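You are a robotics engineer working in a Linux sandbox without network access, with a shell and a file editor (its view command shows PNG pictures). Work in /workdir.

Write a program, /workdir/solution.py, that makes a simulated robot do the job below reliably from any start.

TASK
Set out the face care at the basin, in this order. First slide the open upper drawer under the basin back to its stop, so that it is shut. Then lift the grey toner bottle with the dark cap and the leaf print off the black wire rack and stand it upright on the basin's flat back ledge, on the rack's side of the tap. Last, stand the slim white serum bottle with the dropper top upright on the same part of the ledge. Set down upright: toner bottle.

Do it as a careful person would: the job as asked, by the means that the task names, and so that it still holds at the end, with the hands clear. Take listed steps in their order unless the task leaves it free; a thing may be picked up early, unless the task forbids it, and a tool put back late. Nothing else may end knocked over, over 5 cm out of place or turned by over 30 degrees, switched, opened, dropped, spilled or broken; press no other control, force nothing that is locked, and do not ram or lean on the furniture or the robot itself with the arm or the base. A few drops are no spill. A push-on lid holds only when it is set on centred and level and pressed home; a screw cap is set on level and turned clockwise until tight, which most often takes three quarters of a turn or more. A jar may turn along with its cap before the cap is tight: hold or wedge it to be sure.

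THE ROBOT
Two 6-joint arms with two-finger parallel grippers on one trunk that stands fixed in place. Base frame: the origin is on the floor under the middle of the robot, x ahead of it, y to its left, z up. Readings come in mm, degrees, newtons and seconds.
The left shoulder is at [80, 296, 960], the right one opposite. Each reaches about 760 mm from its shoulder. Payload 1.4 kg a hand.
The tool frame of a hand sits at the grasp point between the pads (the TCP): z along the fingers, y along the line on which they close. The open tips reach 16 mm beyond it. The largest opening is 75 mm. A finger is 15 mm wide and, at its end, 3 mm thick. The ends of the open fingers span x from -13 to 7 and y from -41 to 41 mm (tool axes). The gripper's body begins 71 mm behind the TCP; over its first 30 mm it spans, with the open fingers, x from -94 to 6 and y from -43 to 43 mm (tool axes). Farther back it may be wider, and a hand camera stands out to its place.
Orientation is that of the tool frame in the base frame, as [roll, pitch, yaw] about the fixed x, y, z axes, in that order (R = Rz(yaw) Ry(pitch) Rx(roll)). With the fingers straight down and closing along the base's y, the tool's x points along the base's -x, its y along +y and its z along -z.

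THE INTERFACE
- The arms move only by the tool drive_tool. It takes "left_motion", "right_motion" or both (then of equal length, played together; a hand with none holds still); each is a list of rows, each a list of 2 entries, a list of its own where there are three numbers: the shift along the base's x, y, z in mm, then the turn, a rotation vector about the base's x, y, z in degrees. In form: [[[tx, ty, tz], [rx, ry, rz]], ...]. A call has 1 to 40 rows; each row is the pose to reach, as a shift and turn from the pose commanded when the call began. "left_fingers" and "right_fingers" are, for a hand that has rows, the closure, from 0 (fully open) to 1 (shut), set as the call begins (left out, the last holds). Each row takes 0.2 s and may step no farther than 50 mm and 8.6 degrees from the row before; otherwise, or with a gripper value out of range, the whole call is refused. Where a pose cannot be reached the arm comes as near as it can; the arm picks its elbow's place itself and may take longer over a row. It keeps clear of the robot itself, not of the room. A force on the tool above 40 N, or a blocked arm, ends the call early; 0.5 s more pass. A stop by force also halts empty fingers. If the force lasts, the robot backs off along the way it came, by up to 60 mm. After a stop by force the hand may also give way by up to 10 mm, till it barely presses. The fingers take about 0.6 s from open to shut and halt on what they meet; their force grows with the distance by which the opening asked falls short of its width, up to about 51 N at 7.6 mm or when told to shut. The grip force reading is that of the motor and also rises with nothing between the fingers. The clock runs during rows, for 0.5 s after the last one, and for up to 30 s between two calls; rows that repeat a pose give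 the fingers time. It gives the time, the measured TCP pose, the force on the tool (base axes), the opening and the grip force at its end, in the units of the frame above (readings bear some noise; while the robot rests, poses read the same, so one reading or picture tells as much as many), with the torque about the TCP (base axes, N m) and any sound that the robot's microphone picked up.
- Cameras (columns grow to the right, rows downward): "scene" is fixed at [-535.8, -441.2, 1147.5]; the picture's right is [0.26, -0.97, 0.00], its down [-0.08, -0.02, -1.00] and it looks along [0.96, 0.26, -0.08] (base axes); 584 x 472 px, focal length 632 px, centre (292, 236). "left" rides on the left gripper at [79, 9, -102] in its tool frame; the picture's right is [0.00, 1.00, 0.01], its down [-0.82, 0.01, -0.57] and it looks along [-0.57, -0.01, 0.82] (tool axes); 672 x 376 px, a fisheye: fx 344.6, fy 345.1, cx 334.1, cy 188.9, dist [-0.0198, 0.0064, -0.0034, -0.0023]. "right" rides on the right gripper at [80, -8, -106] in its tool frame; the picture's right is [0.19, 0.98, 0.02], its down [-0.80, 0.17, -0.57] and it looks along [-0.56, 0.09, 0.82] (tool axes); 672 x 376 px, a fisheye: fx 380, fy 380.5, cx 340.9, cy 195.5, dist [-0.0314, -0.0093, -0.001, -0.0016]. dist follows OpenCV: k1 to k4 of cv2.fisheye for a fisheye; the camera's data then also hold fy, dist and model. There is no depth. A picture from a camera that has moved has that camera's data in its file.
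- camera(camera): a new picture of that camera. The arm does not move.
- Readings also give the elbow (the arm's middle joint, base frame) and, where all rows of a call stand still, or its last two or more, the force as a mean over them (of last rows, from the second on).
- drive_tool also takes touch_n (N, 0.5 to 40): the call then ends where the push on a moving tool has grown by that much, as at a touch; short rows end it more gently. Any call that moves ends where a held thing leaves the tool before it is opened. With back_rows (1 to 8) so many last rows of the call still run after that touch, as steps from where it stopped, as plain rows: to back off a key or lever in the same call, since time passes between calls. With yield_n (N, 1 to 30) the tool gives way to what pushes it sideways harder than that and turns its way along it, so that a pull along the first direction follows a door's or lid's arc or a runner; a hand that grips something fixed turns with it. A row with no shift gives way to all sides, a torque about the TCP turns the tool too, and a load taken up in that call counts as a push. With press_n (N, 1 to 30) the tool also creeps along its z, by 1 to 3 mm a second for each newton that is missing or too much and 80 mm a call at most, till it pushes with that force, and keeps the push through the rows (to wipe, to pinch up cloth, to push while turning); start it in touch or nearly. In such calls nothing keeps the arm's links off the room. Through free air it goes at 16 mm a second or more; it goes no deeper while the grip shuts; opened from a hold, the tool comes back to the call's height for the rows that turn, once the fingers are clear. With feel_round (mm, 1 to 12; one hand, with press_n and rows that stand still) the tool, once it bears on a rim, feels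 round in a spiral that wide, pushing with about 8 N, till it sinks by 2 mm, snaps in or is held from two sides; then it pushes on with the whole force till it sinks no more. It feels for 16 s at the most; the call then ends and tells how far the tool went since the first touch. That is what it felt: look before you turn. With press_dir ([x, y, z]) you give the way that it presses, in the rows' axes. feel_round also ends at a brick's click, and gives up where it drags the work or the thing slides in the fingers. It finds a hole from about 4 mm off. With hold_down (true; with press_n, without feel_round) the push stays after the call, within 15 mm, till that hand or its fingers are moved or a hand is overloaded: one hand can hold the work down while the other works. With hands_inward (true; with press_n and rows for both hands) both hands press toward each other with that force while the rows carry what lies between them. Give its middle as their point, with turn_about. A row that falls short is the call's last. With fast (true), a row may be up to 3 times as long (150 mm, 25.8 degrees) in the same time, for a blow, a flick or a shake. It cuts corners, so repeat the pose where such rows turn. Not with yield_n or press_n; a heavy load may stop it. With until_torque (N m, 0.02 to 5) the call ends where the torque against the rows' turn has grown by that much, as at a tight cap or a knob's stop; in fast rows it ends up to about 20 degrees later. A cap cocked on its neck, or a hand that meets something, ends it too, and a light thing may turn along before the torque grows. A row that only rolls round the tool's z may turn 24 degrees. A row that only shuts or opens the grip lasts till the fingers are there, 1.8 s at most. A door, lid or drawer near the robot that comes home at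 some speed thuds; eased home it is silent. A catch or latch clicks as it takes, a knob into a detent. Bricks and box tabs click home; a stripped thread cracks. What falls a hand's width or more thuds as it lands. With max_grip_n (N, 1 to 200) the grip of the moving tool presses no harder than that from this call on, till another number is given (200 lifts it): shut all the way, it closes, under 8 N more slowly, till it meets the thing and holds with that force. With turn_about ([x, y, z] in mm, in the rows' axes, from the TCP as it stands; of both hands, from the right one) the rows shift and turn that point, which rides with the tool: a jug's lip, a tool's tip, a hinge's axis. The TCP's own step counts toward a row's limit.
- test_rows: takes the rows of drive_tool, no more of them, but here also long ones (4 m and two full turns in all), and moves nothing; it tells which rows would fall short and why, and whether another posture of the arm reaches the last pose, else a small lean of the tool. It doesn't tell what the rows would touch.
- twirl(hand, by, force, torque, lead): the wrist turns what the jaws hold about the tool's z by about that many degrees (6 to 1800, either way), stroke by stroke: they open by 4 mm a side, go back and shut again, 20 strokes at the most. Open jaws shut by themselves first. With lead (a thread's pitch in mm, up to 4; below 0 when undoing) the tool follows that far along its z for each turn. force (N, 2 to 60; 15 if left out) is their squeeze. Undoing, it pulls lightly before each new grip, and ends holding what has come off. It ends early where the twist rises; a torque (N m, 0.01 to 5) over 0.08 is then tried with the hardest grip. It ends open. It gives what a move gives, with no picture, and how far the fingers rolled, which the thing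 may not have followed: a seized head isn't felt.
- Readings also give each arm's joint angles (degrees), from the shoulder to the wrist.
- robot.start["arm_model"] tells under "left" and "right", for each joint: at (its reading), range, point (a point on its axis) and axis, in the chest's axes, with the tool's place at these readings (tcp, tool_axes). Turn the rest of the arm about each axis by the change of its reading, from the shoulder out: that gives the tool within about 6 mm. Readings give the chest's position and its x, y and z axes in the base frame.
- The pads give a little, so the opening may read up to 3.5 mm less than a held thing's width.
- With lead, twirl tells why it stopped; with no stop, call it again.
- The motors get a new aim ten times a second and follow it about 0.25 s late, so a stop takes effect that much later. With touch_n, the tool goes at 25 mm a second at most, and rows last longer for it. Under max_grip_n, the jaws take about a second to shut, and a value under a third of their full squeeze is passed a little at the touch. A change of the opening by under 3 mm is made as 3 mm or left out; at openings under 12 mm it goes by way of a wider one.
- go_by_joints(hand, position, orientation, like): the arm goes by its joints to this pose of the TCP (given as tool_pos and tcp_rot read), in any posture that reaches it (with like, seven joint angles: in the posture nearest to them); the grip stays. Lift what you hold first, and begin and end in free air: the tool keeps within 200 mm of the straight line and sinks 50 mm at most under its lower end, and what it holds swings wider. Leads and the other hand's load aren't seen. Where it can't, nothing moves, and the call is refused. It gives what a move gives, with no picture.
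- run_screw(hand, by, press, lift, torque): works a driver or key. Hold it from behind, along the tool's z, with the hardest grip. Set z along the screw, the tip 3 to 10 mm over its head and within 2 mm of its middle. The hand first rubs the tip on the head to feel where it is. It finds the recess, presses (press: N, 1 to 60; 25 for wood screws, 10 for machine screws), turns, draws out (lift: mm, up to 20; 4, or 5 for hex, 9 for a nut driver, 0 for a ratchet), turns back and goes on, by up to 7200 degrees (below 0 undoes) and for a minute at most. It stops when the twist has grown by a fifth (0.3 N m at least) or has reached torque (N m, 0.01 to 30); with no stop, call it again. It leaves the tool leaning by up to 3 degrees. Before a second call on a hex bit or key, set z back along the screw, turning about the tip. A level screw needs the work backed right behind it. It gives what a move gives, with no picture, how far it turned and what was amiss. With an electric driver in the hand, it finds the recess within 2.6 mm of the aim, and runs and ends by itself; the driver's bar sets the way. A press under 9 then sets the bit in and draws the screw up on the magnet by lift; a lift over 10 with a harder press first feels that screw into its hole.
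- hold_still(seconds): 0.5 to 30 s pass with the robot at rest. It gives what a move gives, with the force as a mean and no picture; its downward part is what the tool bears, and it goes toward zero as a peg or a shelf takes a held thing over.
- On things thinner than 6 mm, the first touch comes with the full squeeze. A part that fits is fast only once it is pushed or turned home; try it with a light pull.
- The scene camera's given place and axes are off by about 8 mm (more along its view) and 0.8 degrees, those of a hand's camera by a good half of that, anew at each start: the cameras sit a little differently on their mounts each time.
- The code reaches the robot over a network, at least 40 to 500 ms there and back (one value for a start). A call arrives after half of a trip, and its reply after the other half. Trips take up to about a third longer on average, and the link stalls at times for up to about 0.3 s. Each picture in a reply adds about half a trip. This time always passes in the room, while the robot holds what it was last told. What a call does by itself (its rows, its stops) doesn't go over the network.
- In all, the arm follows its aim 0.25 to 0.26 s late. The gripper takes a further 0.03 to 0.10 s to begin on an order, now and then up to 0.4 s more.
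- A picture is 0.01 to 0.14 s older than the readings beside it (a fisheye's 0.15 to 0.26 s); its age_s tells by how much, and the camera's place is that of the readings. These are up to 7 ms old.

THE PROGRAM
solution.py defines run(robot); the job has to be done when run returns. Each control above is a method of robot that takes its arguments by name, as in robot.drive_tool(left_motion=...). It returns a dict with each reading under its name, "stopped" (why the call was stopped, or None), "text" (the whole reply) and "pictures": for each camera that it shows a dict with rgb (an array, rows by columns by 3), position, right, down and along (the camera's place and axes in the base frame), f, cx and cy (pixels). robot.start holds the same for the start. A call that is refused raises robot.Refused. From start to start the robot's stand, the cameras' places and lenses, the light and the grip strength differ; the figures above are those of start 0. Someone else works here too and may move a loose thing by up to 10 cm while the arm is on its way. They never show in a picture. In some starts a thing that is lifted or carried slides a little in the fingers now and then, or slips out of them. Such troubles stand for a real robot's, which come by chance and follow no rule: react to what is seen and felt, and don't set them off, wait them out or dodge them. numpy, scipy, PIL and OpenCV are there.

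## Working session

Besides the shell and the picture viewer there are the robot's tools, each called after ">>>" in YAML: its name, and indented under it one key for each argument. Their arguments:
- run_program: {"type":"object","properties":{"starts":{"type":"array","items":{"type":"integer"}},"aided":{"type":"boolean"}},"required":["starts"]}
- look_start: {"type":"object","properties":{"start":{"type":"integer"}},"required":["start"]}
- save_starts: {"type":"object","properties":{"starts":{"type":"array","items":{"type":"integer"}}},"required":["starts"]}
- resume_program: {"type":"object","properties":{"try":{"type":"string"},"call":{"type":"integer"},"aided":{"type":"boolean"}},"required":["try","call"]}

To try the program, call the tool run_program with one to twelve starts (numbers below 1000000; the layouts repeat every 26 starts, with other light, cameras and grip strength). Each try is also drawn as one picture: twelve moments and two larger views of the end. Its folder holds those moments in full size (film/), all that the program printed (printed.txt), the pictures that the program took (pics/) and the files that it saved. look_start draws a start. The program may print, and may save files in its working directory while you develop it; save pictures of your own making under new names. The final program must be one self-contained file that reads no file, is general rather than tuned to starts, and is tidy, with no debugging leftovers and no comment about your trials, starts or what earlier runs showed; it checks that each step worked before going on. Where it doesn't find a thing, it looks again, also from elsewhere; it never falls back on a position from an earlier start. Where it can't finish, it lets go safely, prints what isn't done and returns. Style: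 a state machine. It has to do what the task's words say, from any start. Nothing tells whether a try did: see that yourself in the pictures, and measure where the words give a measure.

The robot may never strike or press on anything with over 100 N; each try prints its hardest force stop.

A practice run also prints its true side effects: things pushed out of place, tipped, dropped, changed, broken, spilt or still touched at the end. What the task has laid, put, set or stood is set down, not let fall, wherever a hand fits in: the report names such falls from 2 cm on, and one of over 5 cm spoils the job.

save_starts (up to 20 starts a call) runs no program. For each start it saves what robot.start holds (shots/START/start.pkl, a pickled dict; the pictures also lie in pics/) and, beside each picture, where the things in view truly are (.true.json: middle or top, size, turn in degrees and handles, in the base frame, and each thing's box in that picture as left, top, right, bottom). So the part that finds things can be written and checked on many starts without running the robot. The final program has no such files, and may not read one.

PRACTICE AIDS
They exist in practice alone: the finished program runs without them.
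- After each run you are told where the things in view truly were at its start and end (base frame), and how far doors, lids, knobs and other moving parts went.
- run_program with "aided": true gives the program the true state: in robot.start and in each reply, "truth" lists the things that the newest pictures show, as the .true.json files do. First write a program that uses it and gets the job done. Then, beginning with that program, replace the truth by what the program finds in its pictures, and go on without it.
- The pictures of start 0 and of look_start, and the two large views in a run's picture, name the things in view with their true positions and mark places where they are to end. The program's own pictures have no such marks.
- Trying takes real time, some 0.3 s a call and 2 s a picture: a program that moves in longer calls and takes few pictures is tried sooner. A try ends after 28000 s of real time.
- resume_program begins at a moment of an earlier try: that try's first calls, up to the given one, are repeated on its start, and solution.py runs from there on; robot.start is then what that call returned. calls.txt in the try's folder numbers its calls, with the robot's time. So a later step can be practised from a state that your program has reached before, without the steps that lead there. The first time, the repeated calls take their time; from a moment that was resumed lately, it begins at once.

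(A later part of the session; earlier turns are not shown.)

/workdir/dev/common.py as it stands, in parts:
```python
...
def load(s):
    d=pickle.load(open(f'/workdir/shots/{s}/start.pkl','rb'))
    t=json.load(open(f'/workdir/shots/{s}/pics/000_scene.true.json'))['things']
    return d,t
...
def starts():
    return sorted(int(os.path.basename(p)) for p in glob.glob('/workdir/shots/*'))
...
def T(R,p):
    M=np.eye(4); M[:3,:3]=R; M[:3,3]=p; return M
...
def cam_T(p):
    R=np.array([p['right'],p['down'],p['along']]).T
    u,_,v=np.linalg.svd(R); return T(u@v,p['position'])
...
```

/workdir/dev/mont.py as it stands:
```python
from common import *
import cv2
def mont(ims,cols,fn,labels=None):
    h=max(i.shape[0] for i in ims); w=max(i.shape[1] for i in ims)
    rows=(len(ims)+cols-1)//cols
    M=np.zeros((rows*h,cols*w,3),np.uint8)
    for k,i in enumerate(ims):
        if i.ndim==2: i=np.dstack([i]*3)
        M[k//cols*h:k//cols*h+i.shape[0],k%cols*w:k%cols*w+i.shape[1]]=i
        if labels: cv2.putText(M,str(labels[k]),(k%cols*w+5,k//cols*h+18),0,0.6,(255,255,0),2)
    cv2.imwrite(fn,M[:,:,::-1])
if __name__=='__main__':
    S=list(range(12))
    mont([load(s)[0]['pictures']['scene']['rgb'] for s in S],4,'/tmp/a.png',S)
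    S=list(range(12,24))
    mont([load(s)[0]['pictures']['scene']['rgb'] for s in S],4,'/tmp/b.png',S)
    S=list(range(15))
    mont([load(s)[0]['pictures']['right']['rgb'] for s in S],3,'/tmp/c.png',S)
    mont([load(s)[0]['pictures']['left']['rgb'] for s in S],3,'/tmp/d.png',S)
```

View /tmp/a.png

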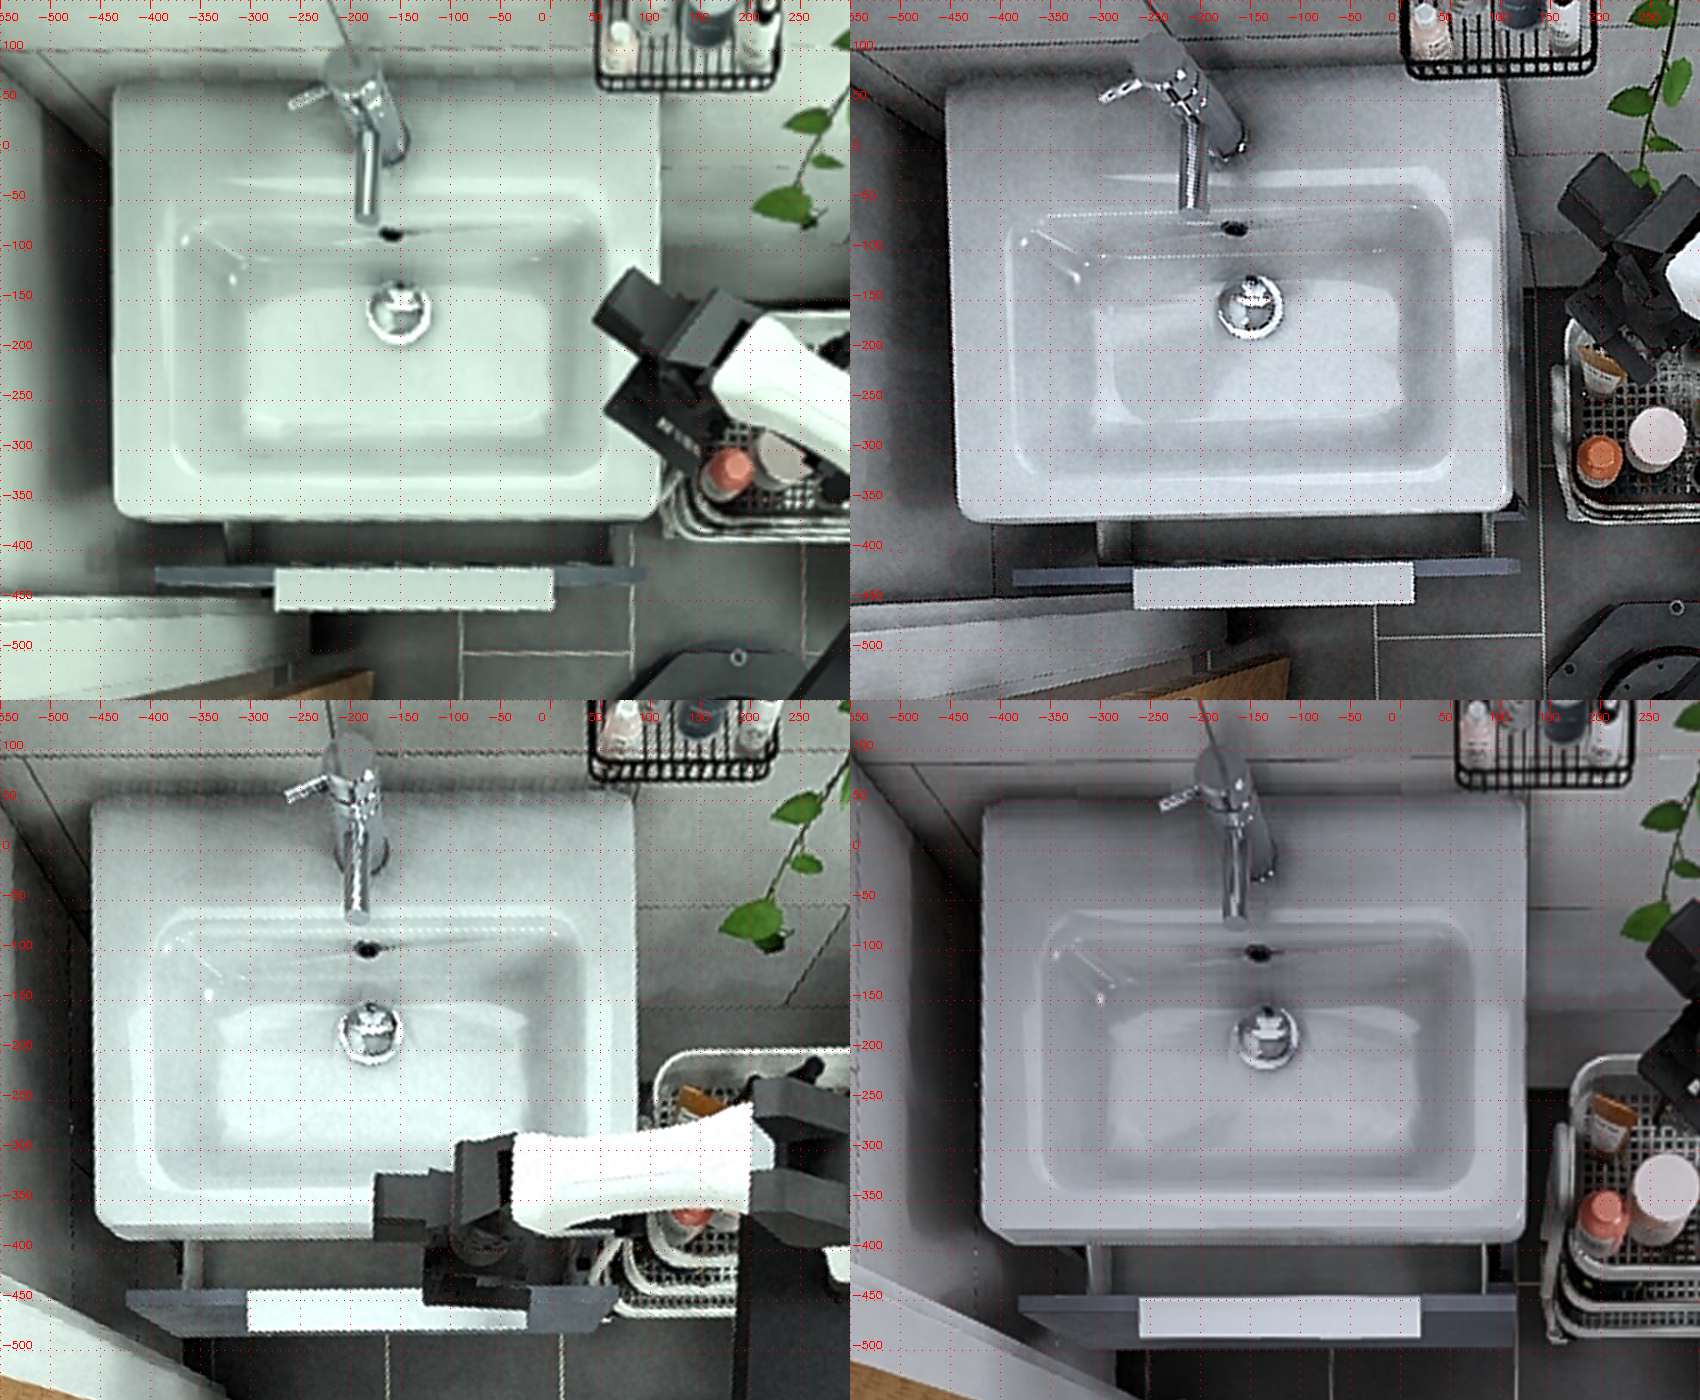

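View /tmp/b.png

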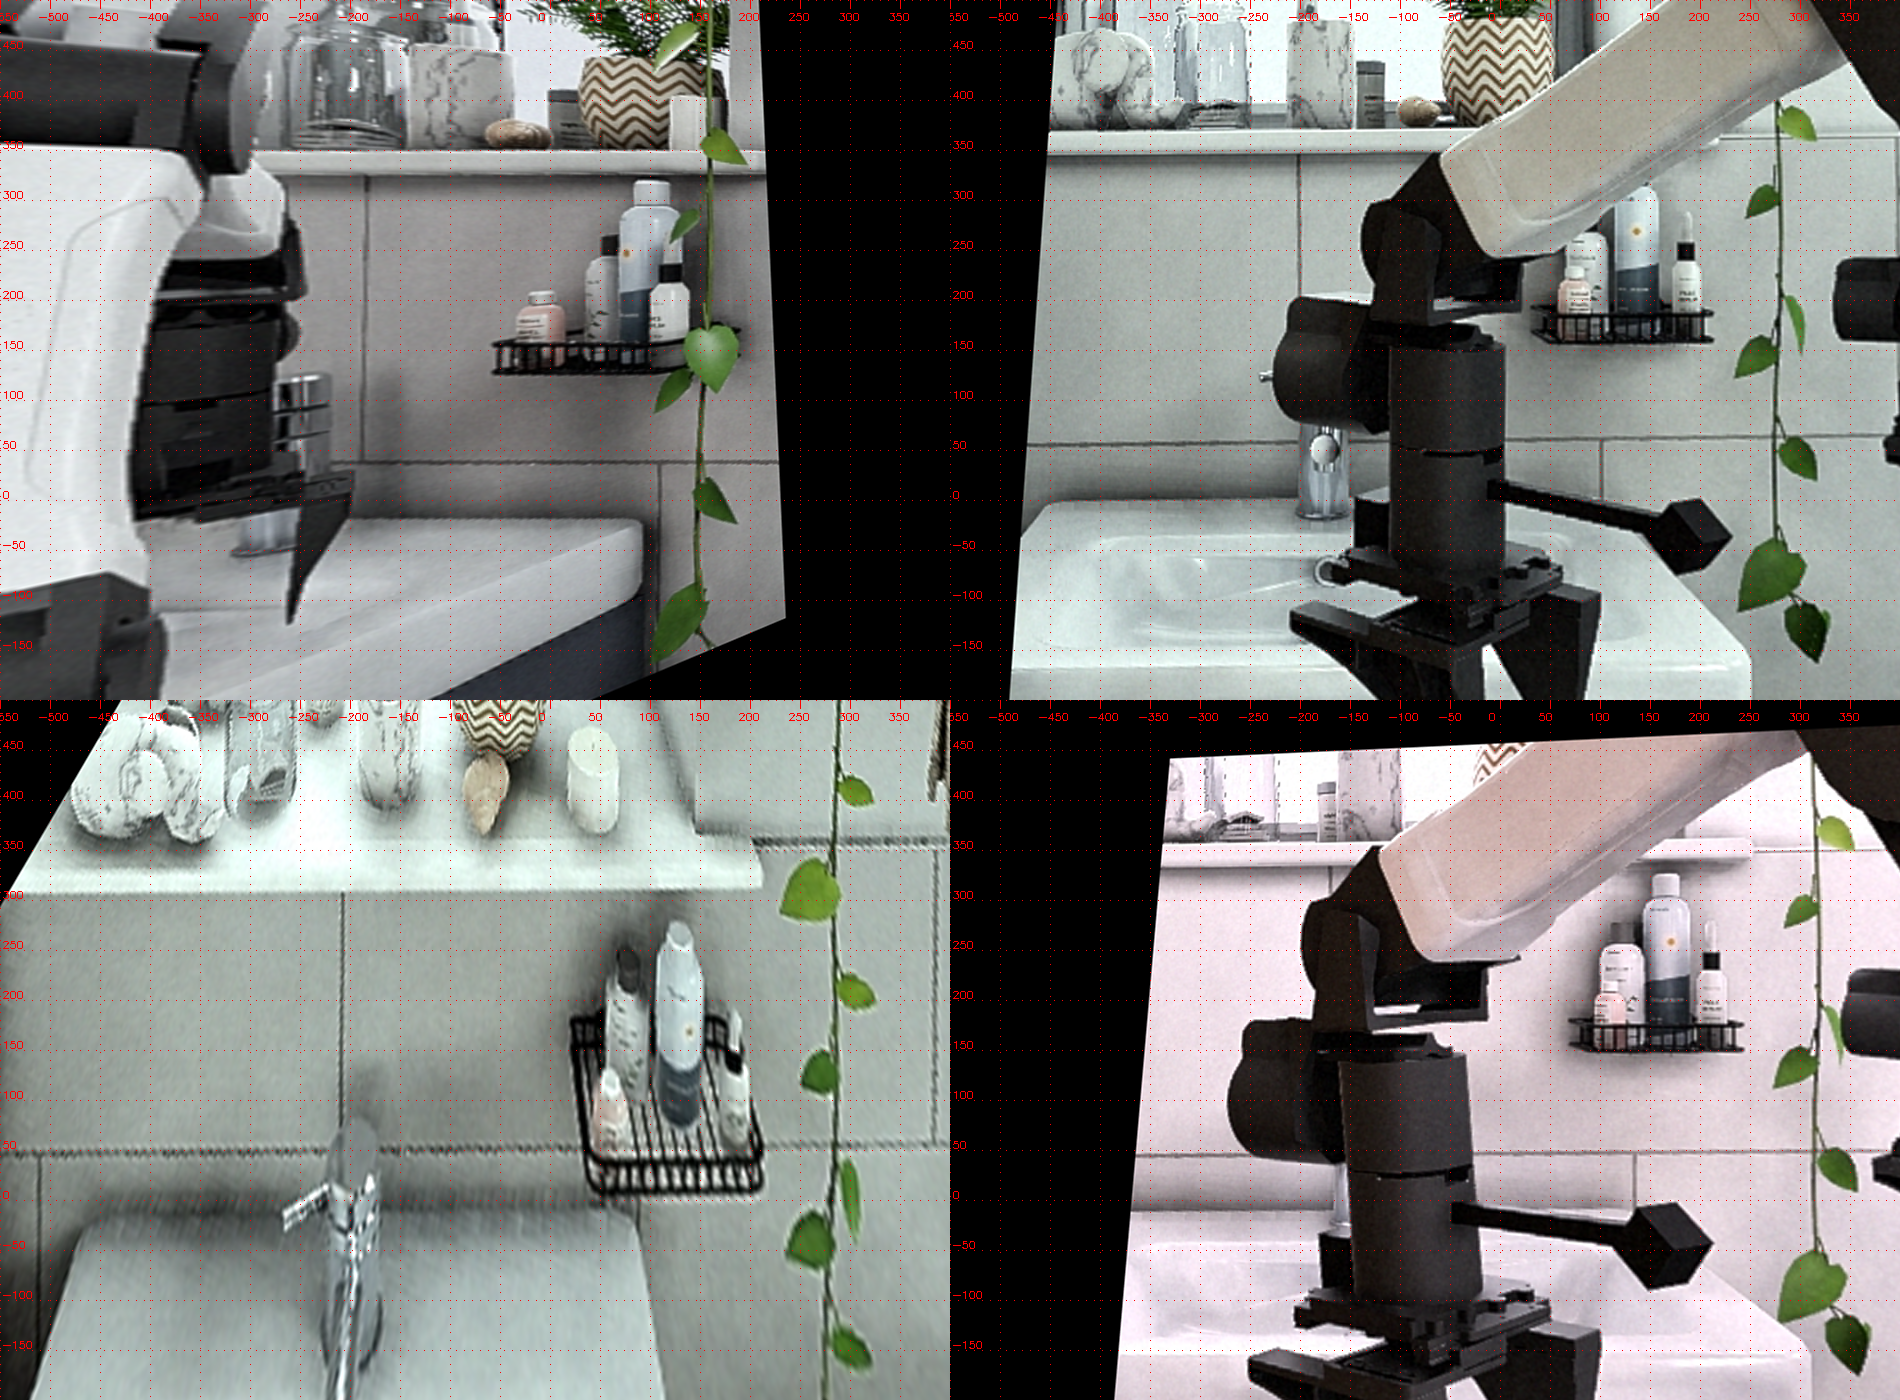

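```bash
cd /workdir/dev; cat > kin0.py <<'E'
from common import *
# zero-pose geometry from the arm models
for s in [0,1,4,9,23]:
  d,t=load(s)
  for h in ['right','left']:
    m=d['arm_model'][h]
    at=np.array(m['at']); P=np.array(m['point']); A=np.array(m['axis'])
    q=np.array([0,90,0,0,0,90,0.])
    M=np.eye(4); pts=[];ax=[]
    for i in range(7):
        pts.append(M[:3,:3]@P[i]+M[:3,3]); ax.append(M[:3,:3]@A[i])
        if i==2: continue
        R=Rot.from_rotvec(A[i]/np.linalg.norm(A[i])*np.radians(q[i]-at[i])).as_matrix()
        M=M@T(R,P[i]-R@P[i])
    tool=M@T(np.array(m['tool_axes']).T,m['tcp'])
    print(s,h,np.round(pts,1).tolist(),np.round(ax,2).tolist() if s==0 else '',tool[:3,3],np.round(tool[:3,:3],3).tolist())
for s in starts():
    d,t=load(s); p=d['pictures']['right']
    Tt=T(Rot.from_euler('xyz',d['right_tcp_rot'],degrees=True).as_matrix(),d['right_tool_pos'])
    M=np.linalg.inv(Tt)@cam_T(p)
    print(s,M[:3,3],np.round(M[:3,2],2).tolist(),np.round(M[:3,0],2).tolist(),p['f'],p['cx'],p['cy'],p['dist'])
E
python3 kin0.py; python3 - <<'E'
import sys; sys.path.insert(0,'/workdir/dev')
from common import *
from mont import mont
ims=[]
for s,(x,y) in [(4,(130,250)),(19,(130,250)),(8,(290,260)),(11,(360,270))]:
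    im=load(s)[0]['pictures']['scene']['rgb'][y:y+200,x:x+240]
    ims.append(cv2.resize(((im/255.)**0.5*255).astype(np.uint8),None,fx=3,fy=3,interpolation=cv2.INTER_CUBIC))
mont(ims,2,'/tmp/a.png')
E
```

```text
0 right [[60.0, -300.0, -40.9], [80.0, -300.0, 0.0], [80.0, -300.0, 0.0], [344.0, -299.9, 0.0], [589.1, -299.9, 60.1], [663.1, -300.0, 99.6], [698.4, -299.9, 60.1]] [[0.0, 0.0, 1.0], [-0.0, 1.0, 0.0], [0.0, 0.0, 0.0], [-0.0, 1.0, 0.0], [-0.0, 1.0, 0.0], [-0.0, 0.0, -1.0], [1.0, -0.0, 0.0]] [ 829.4 -299.9   16.1] [[0.0, 0.0, 1.0], [0.0, 1.0, -0.0], [-1.0, 0.0, 0.0]]
0 left [[60.0, 300.0, -40.9], [80.0, 300.0, 0.0], [80.0, 300.0, 0.0], [344.0, 300.0, 0.0], [589.0, 300.0, 60.0], [663.0, 299.9, 99.6], [698.3, 299.9, 60.0]] [[0.0, 0.0, -1.0], [0.0, 1.0, 0.0], [0.0, 0.0, 0.0], [0.0, 1.0, 0.0], [0.0, 1.0, -0.0], [-0.0, 0.0, 1.0], [-1.0, -0.0, -0.0]] [829.3 299.9  16.1] [[0.0, -0.0, 1.0], [-0.0, 1.0, 0.0], [-1.0, -0.0, 0.0]]
1 right [[60.0, -300.0, -40.9], [80.0, -300.0, 0.0], [80.0, -300.0, 0.0], [344.0, -300.0, -0.1], [589.0, -300.0, 60.0], [663.0, -300.0, 99.4], [698.3, -300.0, 59.9]]  [ 829.4 -300.    15.9] [[-0.0, 0.0, 1.0], [-0.0, 1.0, -0.0], [-1.0, -0.0, -0.0]]
1 left [[60.0, 300.0, -40.9], [80.0, 300.0, 0.0], [80.0, 300.0, 0.0], [344.0, 300.0, -0.0], [589.0, 299.9, 60.0], [663.0, 300.0, 99.5], [698.3, 300.0, 60.0]]  [829.3 299.9  16. ] [[-0.0, 0.0, 1.0], [-0.0, 1.0, -0.0], [-1.0, -0.0, 0.0]]
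4 right [[60.0, -300.0, -40.9], [80.0, -300.0, -0.0], [80.0, -300.0, -0.0], [344.0, -300.0, -0.1], [589.0, -300.0, 59.9], [663.0, -300.0, 99.3], [698.3, -300.1, 59.9]]  [ 829.3 -300.    15.9] [[-0.0, 0.0, 1.0], [0.0, 1.0, -0.0], [-1.0, 0.0, -0.0]]
4 left [[60.0, 300.0, -40.9], [80.0, 300.0, 0.0], [80.0, 300.0, 0.0], [344.0, 299.9, -0.0], [589.0, 299.9, 59.9], [663.0, 300.0, 99.4], [698.3, 300.0, 59.9]]  [829.2 300.   15.9] [[-0.0, 0.0, 1.0], [0.0, 1.0, -0.0], [-1.0, 0.0, -0.0]]
9 right [[60.0, -300.0, -40.9], [80.0, -300.0, 0.0], [80.0, -300.0, 0.0], [344.0, -300.0, 0.1], [589.0, -299.9, 60.1], [663.0, -299.9, 99.6], [698.3, -299.9, 60.2]]  [ 829.3 -300.    16.1] [[0.0, 0.0, 1.0], [-0.0, 1.0, -0.0], [-1.0, -0.0, 0.0]]
9 left [[60.0, 300.0, -40.9], [80.0, 300.0, 0.0], [80.0, 300.0, 0.0], [344.0, 300.0, -0.0], [589.0, 300.0, 60.0], [663.0, 300.1, 99.4], [698.3, 300.0, 60.0]]  [829.3 300.1  15.9] [[-0.0, -0.0, 1.0], [-0.0, 1.0, 0.0], [-1.0, -0.0, -0.0]]
23 right [[60.0, -300.0, -40.9], [80.0, -300.0, 0.0], [80.0, -300.0, 0.0], [344.0, -299.9, 0.0], [588.9, -300.0, 60.0], [663.0, -300.0, 99.5], [698.3, -300.0, 60.1]]  [ 829.2 -300.    16.1] [[0.0, 0.0, 1.0], [-0.0, 1.0, -0.0], [-1.0, -0.0, 0.0]]
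23 left [[60.0, 300.0, -40.9], [80.0, 300.0, 0.0], [80.0, 300.0, 0.0], [344.0, 300.0, -0.1], [589.0, 299.9, 59.9], [663.0, 299.9, 99.4], [698.3, 299.9, 59.9]]  [829.3 299.9  15.9] [[0.0, -0.0, 1.0], [-0.0, 1.0, -0.0], [-1.0, -0.0, -0.0]]
0 [  80.5   -8.6 -105.3] [-0.56, 0.09, 0.82] [0.2, 0.98, 0.02] 380.0 340.9 195.5 [-0. -0. -0. -0.]
1 [  80.6  -10.5 -106.1] [-0.68, 0.0, 0.74] [-0.02, 1.0, -0.02] 359.4 323.5 193.0 [-0.1 -0.   0.  -0. ]
2 [  78.1  -13.2 -101.6] [-0.58, 0.02, 0.81] [0.05, 1.0, 0.01] 377.7 346.1 190.0 [-0. -0.  0. -0.]
3 [  87.4  -13.3 -105.3] [-0.64, -0.0, 0.77] [0.02, 1.0, 0.01] 354.5 315.8 187.1 [-0.  0. -0. -0.]
4 [  86.5   -8.1 -103.3] [-0.56, 0.12, 0.82] [0.21, 0.98, 0.0] 373.5 331.9 194.5 [-0. -0.  0. -0.]
5 [  85.    -8.7 -101.9] [-0.59, 0.03, 0.81] [0.09, 1.0, 0.03] 359.1 343.4 195.5 [-0.1 -0.  -0.  -0. ]
6 [  88.8  -12.3 -106.7] [-0.56, 0.07, 0.83] [0.05, 1.0, -0.05] 396.1 337.4 183.4 [-0.1 -0.  -0.  -0. ]
7 [  80.7  -14.1 -102.9] [-0.68, 0.04, 0.74] [0.02, 1.0, -0.04] 346.3 334.8 191.4 [-0. -0.  0. -0.]
8 [  87.1  -13.7 -105.7] [-0.58, 0.06, 0.81] [0.16, 0.99, 0.04] 365.6 337.0 181.3 [-0. -0. -0. -0.]
9 [  80.2  -13.9 -103.4] [-0.6, -0.01, 0.8] [0.05, 1.0, 0.05] 367.5 332.5 183.2 [ 0. -0.  0. -0.]
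10 [  77.    -6.3 -100.9] [-0.66, 0.06, 0.75] [0.11, 0.99, 0.02] 377.6 342.7 186.8 [-0. -0. -0. -0.]
11 [  80.5   -3.  -104.9] [-0.63, 0.12, 0.77] [0.2, 0.98, 0.0] 346.0 331.2 180.0 [-0. -0.  0. -0.]
12 [  79.8   -7.5 -106.4] [-0.67, 0.02, 0.74] [0.11, 0.99, 0.07] 389.4 324.9 186.9 [-0.1 -0.   0.  -0. ]
13 [  80.1  -11.4 -103.4] [-0.57, -0.01, 0.82] [0.04, 1.0, 0.04] 349.8 339.6 187.6 [-0. -0.  0. -0.]
14 [  83.    -6.4 -107.3] [-0.65, 0.07, 0.75] [0.15, 0.99, 0.03] 372.3 332.0 183.6 [-0. -0. -0. -0.]
15 [  88.   -12.4 -104.9] [-0.61, 0.04, 0.79] [0.02, 1.0, -0.03] 372.7 334.4 184.8 [-0.1 -0.   0.  -0. ]
16 [  79.3   -9.9 -102.6] [-0.57, 0.04, 0.82] [0.07, 1.0, -0.01] 366.0 334.7 188.9 [-0. -0.  0. -0.]
17 [  85.    -4.6 -101.9] [-0.57, 0.05, 0.82] [0.14, 0.99, 0.04] 361.7 335.9 185.8 [-0. -0. -0. -0.]
18 [  78.1   -8.6 -101.7] [-0.64, 0.11, 0.76] [0.04, 0.99, -0.1] 370.6 327.9 188.5 [-0. -0. -0. -0.]
19 [  85.6  -12.5 -103.8] [-0.66, 0.08, 0.75] [0.16, 0.99, 0.04] 366.6 333.8 182.2 [-0. -0.  0. -0.]
20 [  85.8   -8.  -107.1] [-0.56, 0.03, 0.83] [0.06, 1.0, 0.01] 368.1 329.7 189.6 [-0.1 -0.  -0.  -0. ]
21 [  81.1   -2.2 -101.7] [-0.56, 0.06, 0.83] [0.17, 0.98, 0.05] 352.2 346.7 191.5 [-0. -0. -0. -0.]
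22 [  85.1   -7.9 -104.3] [-0.61, 0.05, 0.79] [0.13, 0.99, 0.04] 369.6 336.0 190.2 [-0. -0.  0. -0.]
23 [  89.3   -9.6 -106.6] [-0.67, 0.06, 0.74] [0.06, 1.0, -0.03] 377.9 338.5 179.2 [-0.  0.  0. -0.]
24 [  83.2   -8.7 -102.9] [-0.58, 0.0, 0.81] [0.1, 0.99, 0.07] 360.2 330.2 177.9 [-0.1 -0.  -0.  -0. ]
25 [  86.5   -5.5 -103.6] [-0.64, 0.12, 0.76] [0.15, 0.99, -0.03] 368.4 337.8 187.7 [-0.1  0.   0.  -0. ]
26 [  86.8   -5.6 -102.6] [-0.56, 0.08, 0.82] [0.07, 1.0, -0.05] 353.0 344.6 193.6 [-0. -0. -0. -0.]
27 [  83.9   -4.6 -106.5] [-0.61, 0.01, 0.79] [0.03, 1.0, 0.02] 353.1 340.0 188.3 [-0. -0. -0. -0.]
52 [  78.2   -7.8 -103.1] [-0.56, 0.04, 0.83] [0.02, 1.0, -0.04] 348.4 330.1 187.2 [-0.  0. -0. -0.]
53 [  87.4   -6.6 -105.1] [-0.62, 0.03, 0.79] [0.09, 1.0, 0.03] 356.0 327.9 186.1 [-0. -0. -0. -0.]
```

View /tmp/a.png

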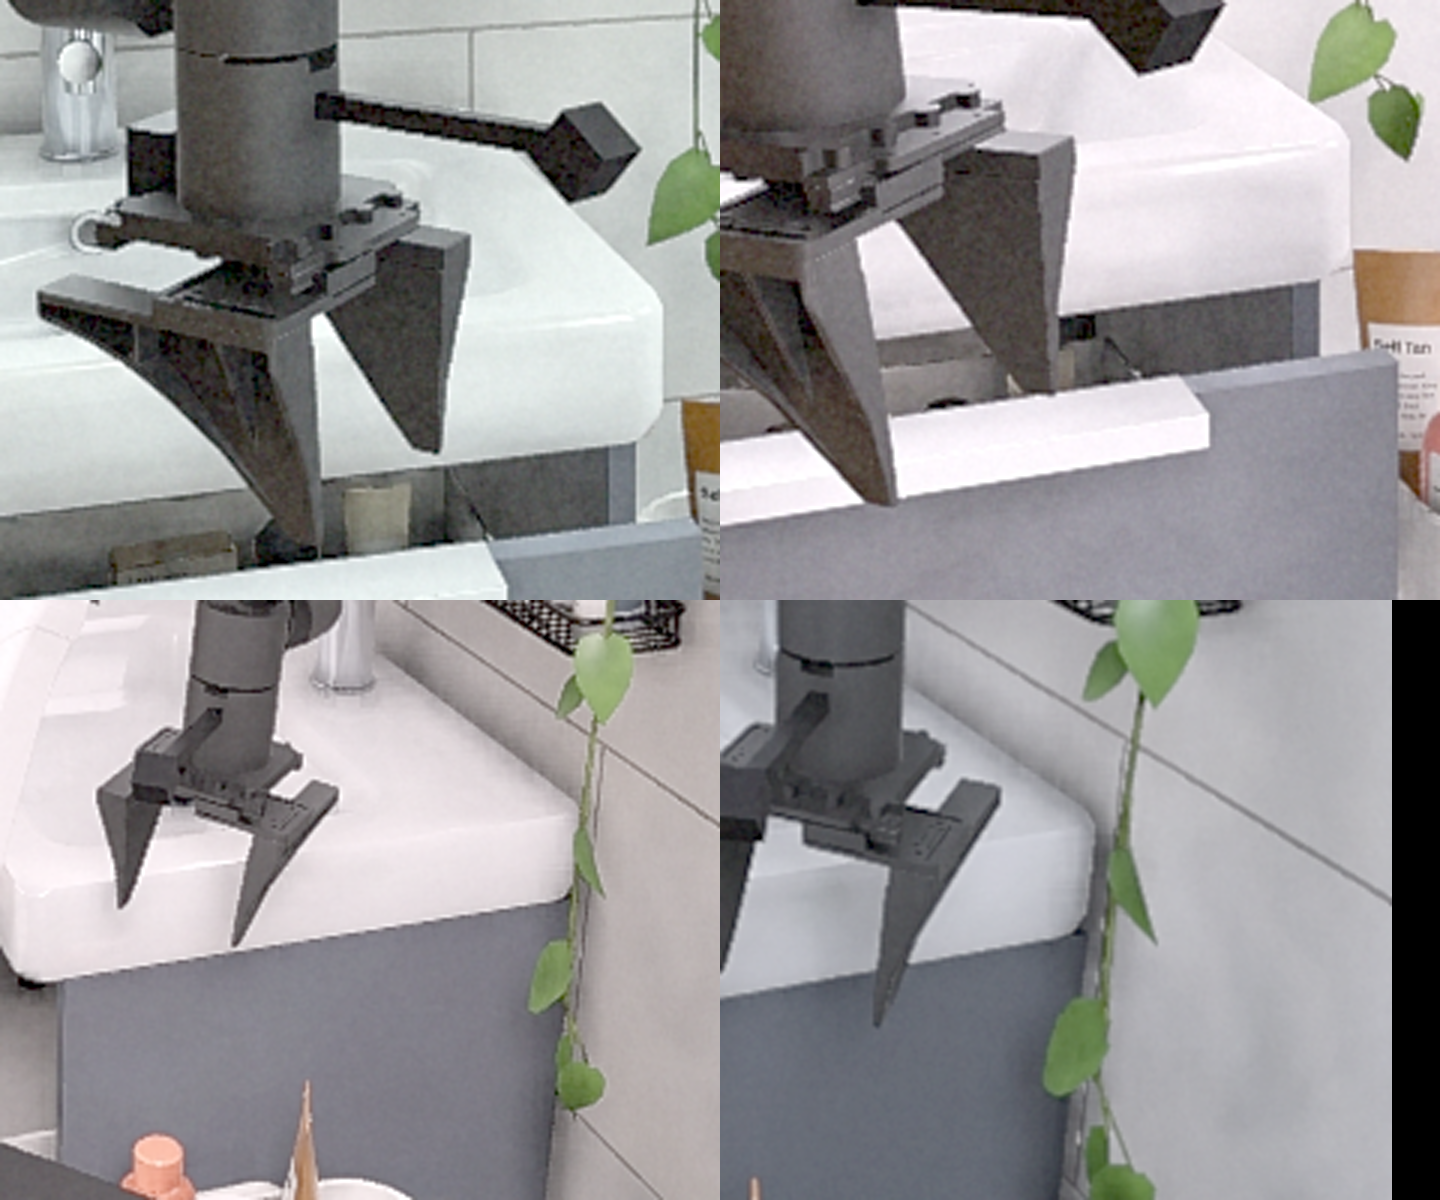

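```bash
cd /workdir/dev; cat > lib0.py <<'E'
import pickle
import numpy as np, cv2
from scipy.spatial.transform import Rotation as Rot
np.set_printoptions(precision=1,suppress=True,linewidth=200)
def T(R,p):
    M=np.eye(4); M[:3,:3]=R; M[:3,3]=p; return M
def rot(ax,a): return Rot.from_euler(ax,a,degrees=True).as_matrix()
inv=np.linalg.inv
def get(t,name,zmin=-1e9,zmax=1e9):
    for x in t:
        if x['name']==name:
            c=x.get('centre',x.get('top'))
            if zmin<c[2]<zmax: return x
def room_of(t):
    L=get(t,'basin ledge'); o=np.array(L['top'])
    dr=get(t,'upper vanity drawer')
    h=np.array(dr['handles'][0])-o
    yaw=np.degrees(np.arctan2(h[1],h[0])-np.arctan2(-383.5-dr['now'],-124.0))
    return T(rot('z',yaw),o)
SIDE={'right':1,'left':-1}
WR=np.array([44,0,166.3])
def fk(q,hand='right'):
    s=SIDE[hand]
    M=T(rot('z',s*q[0]),[60,-300*s,960])@T(rot('y',q[1]),[20,0,0])@T(rot('y',q[2]),[0,0,264])@T(rot('y',q[3]),[-60,0,245])
    M=M@T(rot('x',s*(q[4]-90)),[0,0,74])@T(rot('z',s*q[5]),[0,0,0])@T(np.eye(3),WR)
    return M
LO=np.array([-148,-88,2,-88,2,-118.]);HI=np.array([173,118,175,88,178,118.])
def ik(M,hand='right'):
    s=SIDE[hand]
    W=M[:3,3]-M[:3,:3]@WR-[60,-300*s,960]
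    a=np.degrees(np.arctan2(W[1],W[0]))
    u,b,c=Rot.from_matrix(rot('z',-a)@M[:3,:3]).as_euler('YXZ',degrees=True)
    u=u%360
    r=np.hypot(W[0],W[1])-20-74*np.sin(np.radians(u)); z=W[2]-74*np.cos(np.radians(u))
    l1,l2=264,np.hypot(245,60)
    ce=(r*r+z*z-l1*l1-l2*l2)/(2*l1*l2)
    if abs(ce)>1: return None
    e=np.arccos(ce)
    q2=np.degrees(np.arctan2(r,z)-np.arctan2(l2*np.sin(e),l1+l2*ce))
    q4=np.degrees(e+np.arctan2(60,245))
    q=np.array([s*a,q2,q4,u-q2-q4,90+s*b,s*c])
    return q if (q>=LO).all() and (q<=HI).all() else None
def tool(p,head,pitch,roll=0):
    return T(rot('z',head)@rot('y',90+pitch)@rot('z',roll),p)
class Arm:
    def __init__(s,robot,hand='right'):
        s.r=robot; s.h=hand; s.last=robot.start; s.log=[]
        s.cmd=s.pose()
    def pose(s):
        return T(rot('xyz',s.last[s.h+'_tcp_rot']),s.last[s.h+'_tool_pos'])
    def q(s): return np.delete(np.array(s.last[s.h+'_joint angles']),2)
    def send(s,poses,fingers=None,**kw):
        rows=[[(P[:3,3]-s.cmd[:3,3]).tolist(),Rot.from_matrix(P[:3,:3]@s.cmd[:3,:3].T).as_rotvec(degrees=True).tolist()] for P in poses]
        a={s.h+'_motion':rows}
        if fingers is not None: a[s.h+'_fingers']=fingers
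        s.last=s.r.drive_tool(**a,**kw); s.cmd=poses[-1]
        P=s.pose()
        print('t',s.last['time'],'err',P[:3,3]-s.cmd[:3,3],Rot.from_matrix(P[:3,:3]@s.cmd[:3,:3].T).as_rotvec(degrees=True),'q',s.q(),'dq',None if ik(s.cmd,s.h) is None else np.round(s.q()-ik(s.cmd,s.h),2).tolist(),'F',s.last[s.h+'_force'],s.last[s.h+'_moment'],'gap',s.last[s.h+'_finger_gap'],s.last[s.h+'_finger_force'],s.last['stopped'],list(s.last['pictures']))
        s.log.append(dict(s.last,cmd=s.cmd))
        return s.last
    def line(s,G,step=30,ang=6,**kw):
        A=s.cmd; rv=Rot.from_matrix(G[:3,:3]@A[:3,:3].T).as_rotvec()
        n=int(max(1,np.ceil(np.linalg.norm(G[:3,3]-A[:3,3])/step),np.ceil(np.degrees(np.linalg.norm(rv))/ang)))
        P=[T(Rot.from_rotvec(rv*k/n).as_matrix()@A[:3,:3],A[:3,3]+(G[:3,3]-A[:3,3])*k/n) for k in range(1,n+1)]
        for i in range(0,n,40): s.send(P[i:i+40],**kw)
    def joint(s,G,**kw):
        a=ik(s.cmd,s.h); b=ik(G,s.h)
        if b is None: print('unreachable'); return False
        n=int(np.ceil(max(np.abs(a-b).sum()/7,np.abs(a-b)[:3].sum()/4)))+1
        P=[fk(a+(b-a)*k/n,s.h) for k in range(1,n+1)]
        for i in range(0,n,40): s.send(P[i:i+40],**kw)
        return True
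    def shot(s,cam=None):
        s.last=s.r.camera(camera=cam or s.h); s.log.append(dict(s.last,cmd=s.cmd)); return s.last
E
cat > exp1.py <<'E'
def run(robot):
    tr=robot.start['truth']; print(type(tr))
    if isinstance(tr,dict): tr=tr['things']
    W=room_of(tr); a=Arm(robot); a.log.append(robot.start)
    print(fk(a.q())-a.pose(), ik(a.pose()),a.q())
    try:
        G=a.cmd.copy(); G[2,3]+=70; a.line(G)
        print(a.last['text'])
        for p,h,pi in [((100,-260,200),120,35),((80,-200,260),105,25),((90,-140,275),100,20),((90,-90,275),95,15),((88,-55,275),92,10),((140,-70,275),115,10),((30,-100,275),70,15),((160,-110,240),100,15),((40,-170,200),100,30),((0,-150,130),100,30),((-20,-60,120),100,20),((0,-200,150),130,50),((0,-300,150),160,60)]:
            if a.joint(W@tool(p,h,pi)): a.shot()
        a.shot('scene')
    finally:
        pickle.dump((W,a.log),open('log.pkl','wb'))
E
cat lib0.py exp1.py > ../solution.py; python3 - <<'E'
import sys; sys.path.insert(0,'/workdir/dev')
from common import load
from lib0 import *
for s in [0,1]:
  d,t=load(s)
  for h in ['right','left']:
    q=np.delete(np.array(d[h+'_joint angles']),2); P=T(rot('xyz',d[h+'_tcp_rot']),d[h+'_tool_pos'])
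    print(np.abs(fk(q,h)-P).max(),ik(P,h),q)
E
```

```text
0.25962943226960533 [-0.  26.8 93.4 60.6 89.6 -0.2] [ 0.  26.7 93.4 60.5 89.6 -0.3]
0.32613758473337384 [ 11.5  23.1 129.8  27.3  90.4  11.1] [ 11.5  23.1 129.8  27.2  90.4  11.1]
0.2305174245705075 [-62.   24.7  97.   58.5  90.5 -61.9] [-62.   24.6  97.1  58.4  90.5 -61.8]
0.2758220183585536 [ 0.3 26.6 92.9 61.2 89.7 -0.2] [ 0.3 26.5 92.9 61.2 89.7 -0.2]
```

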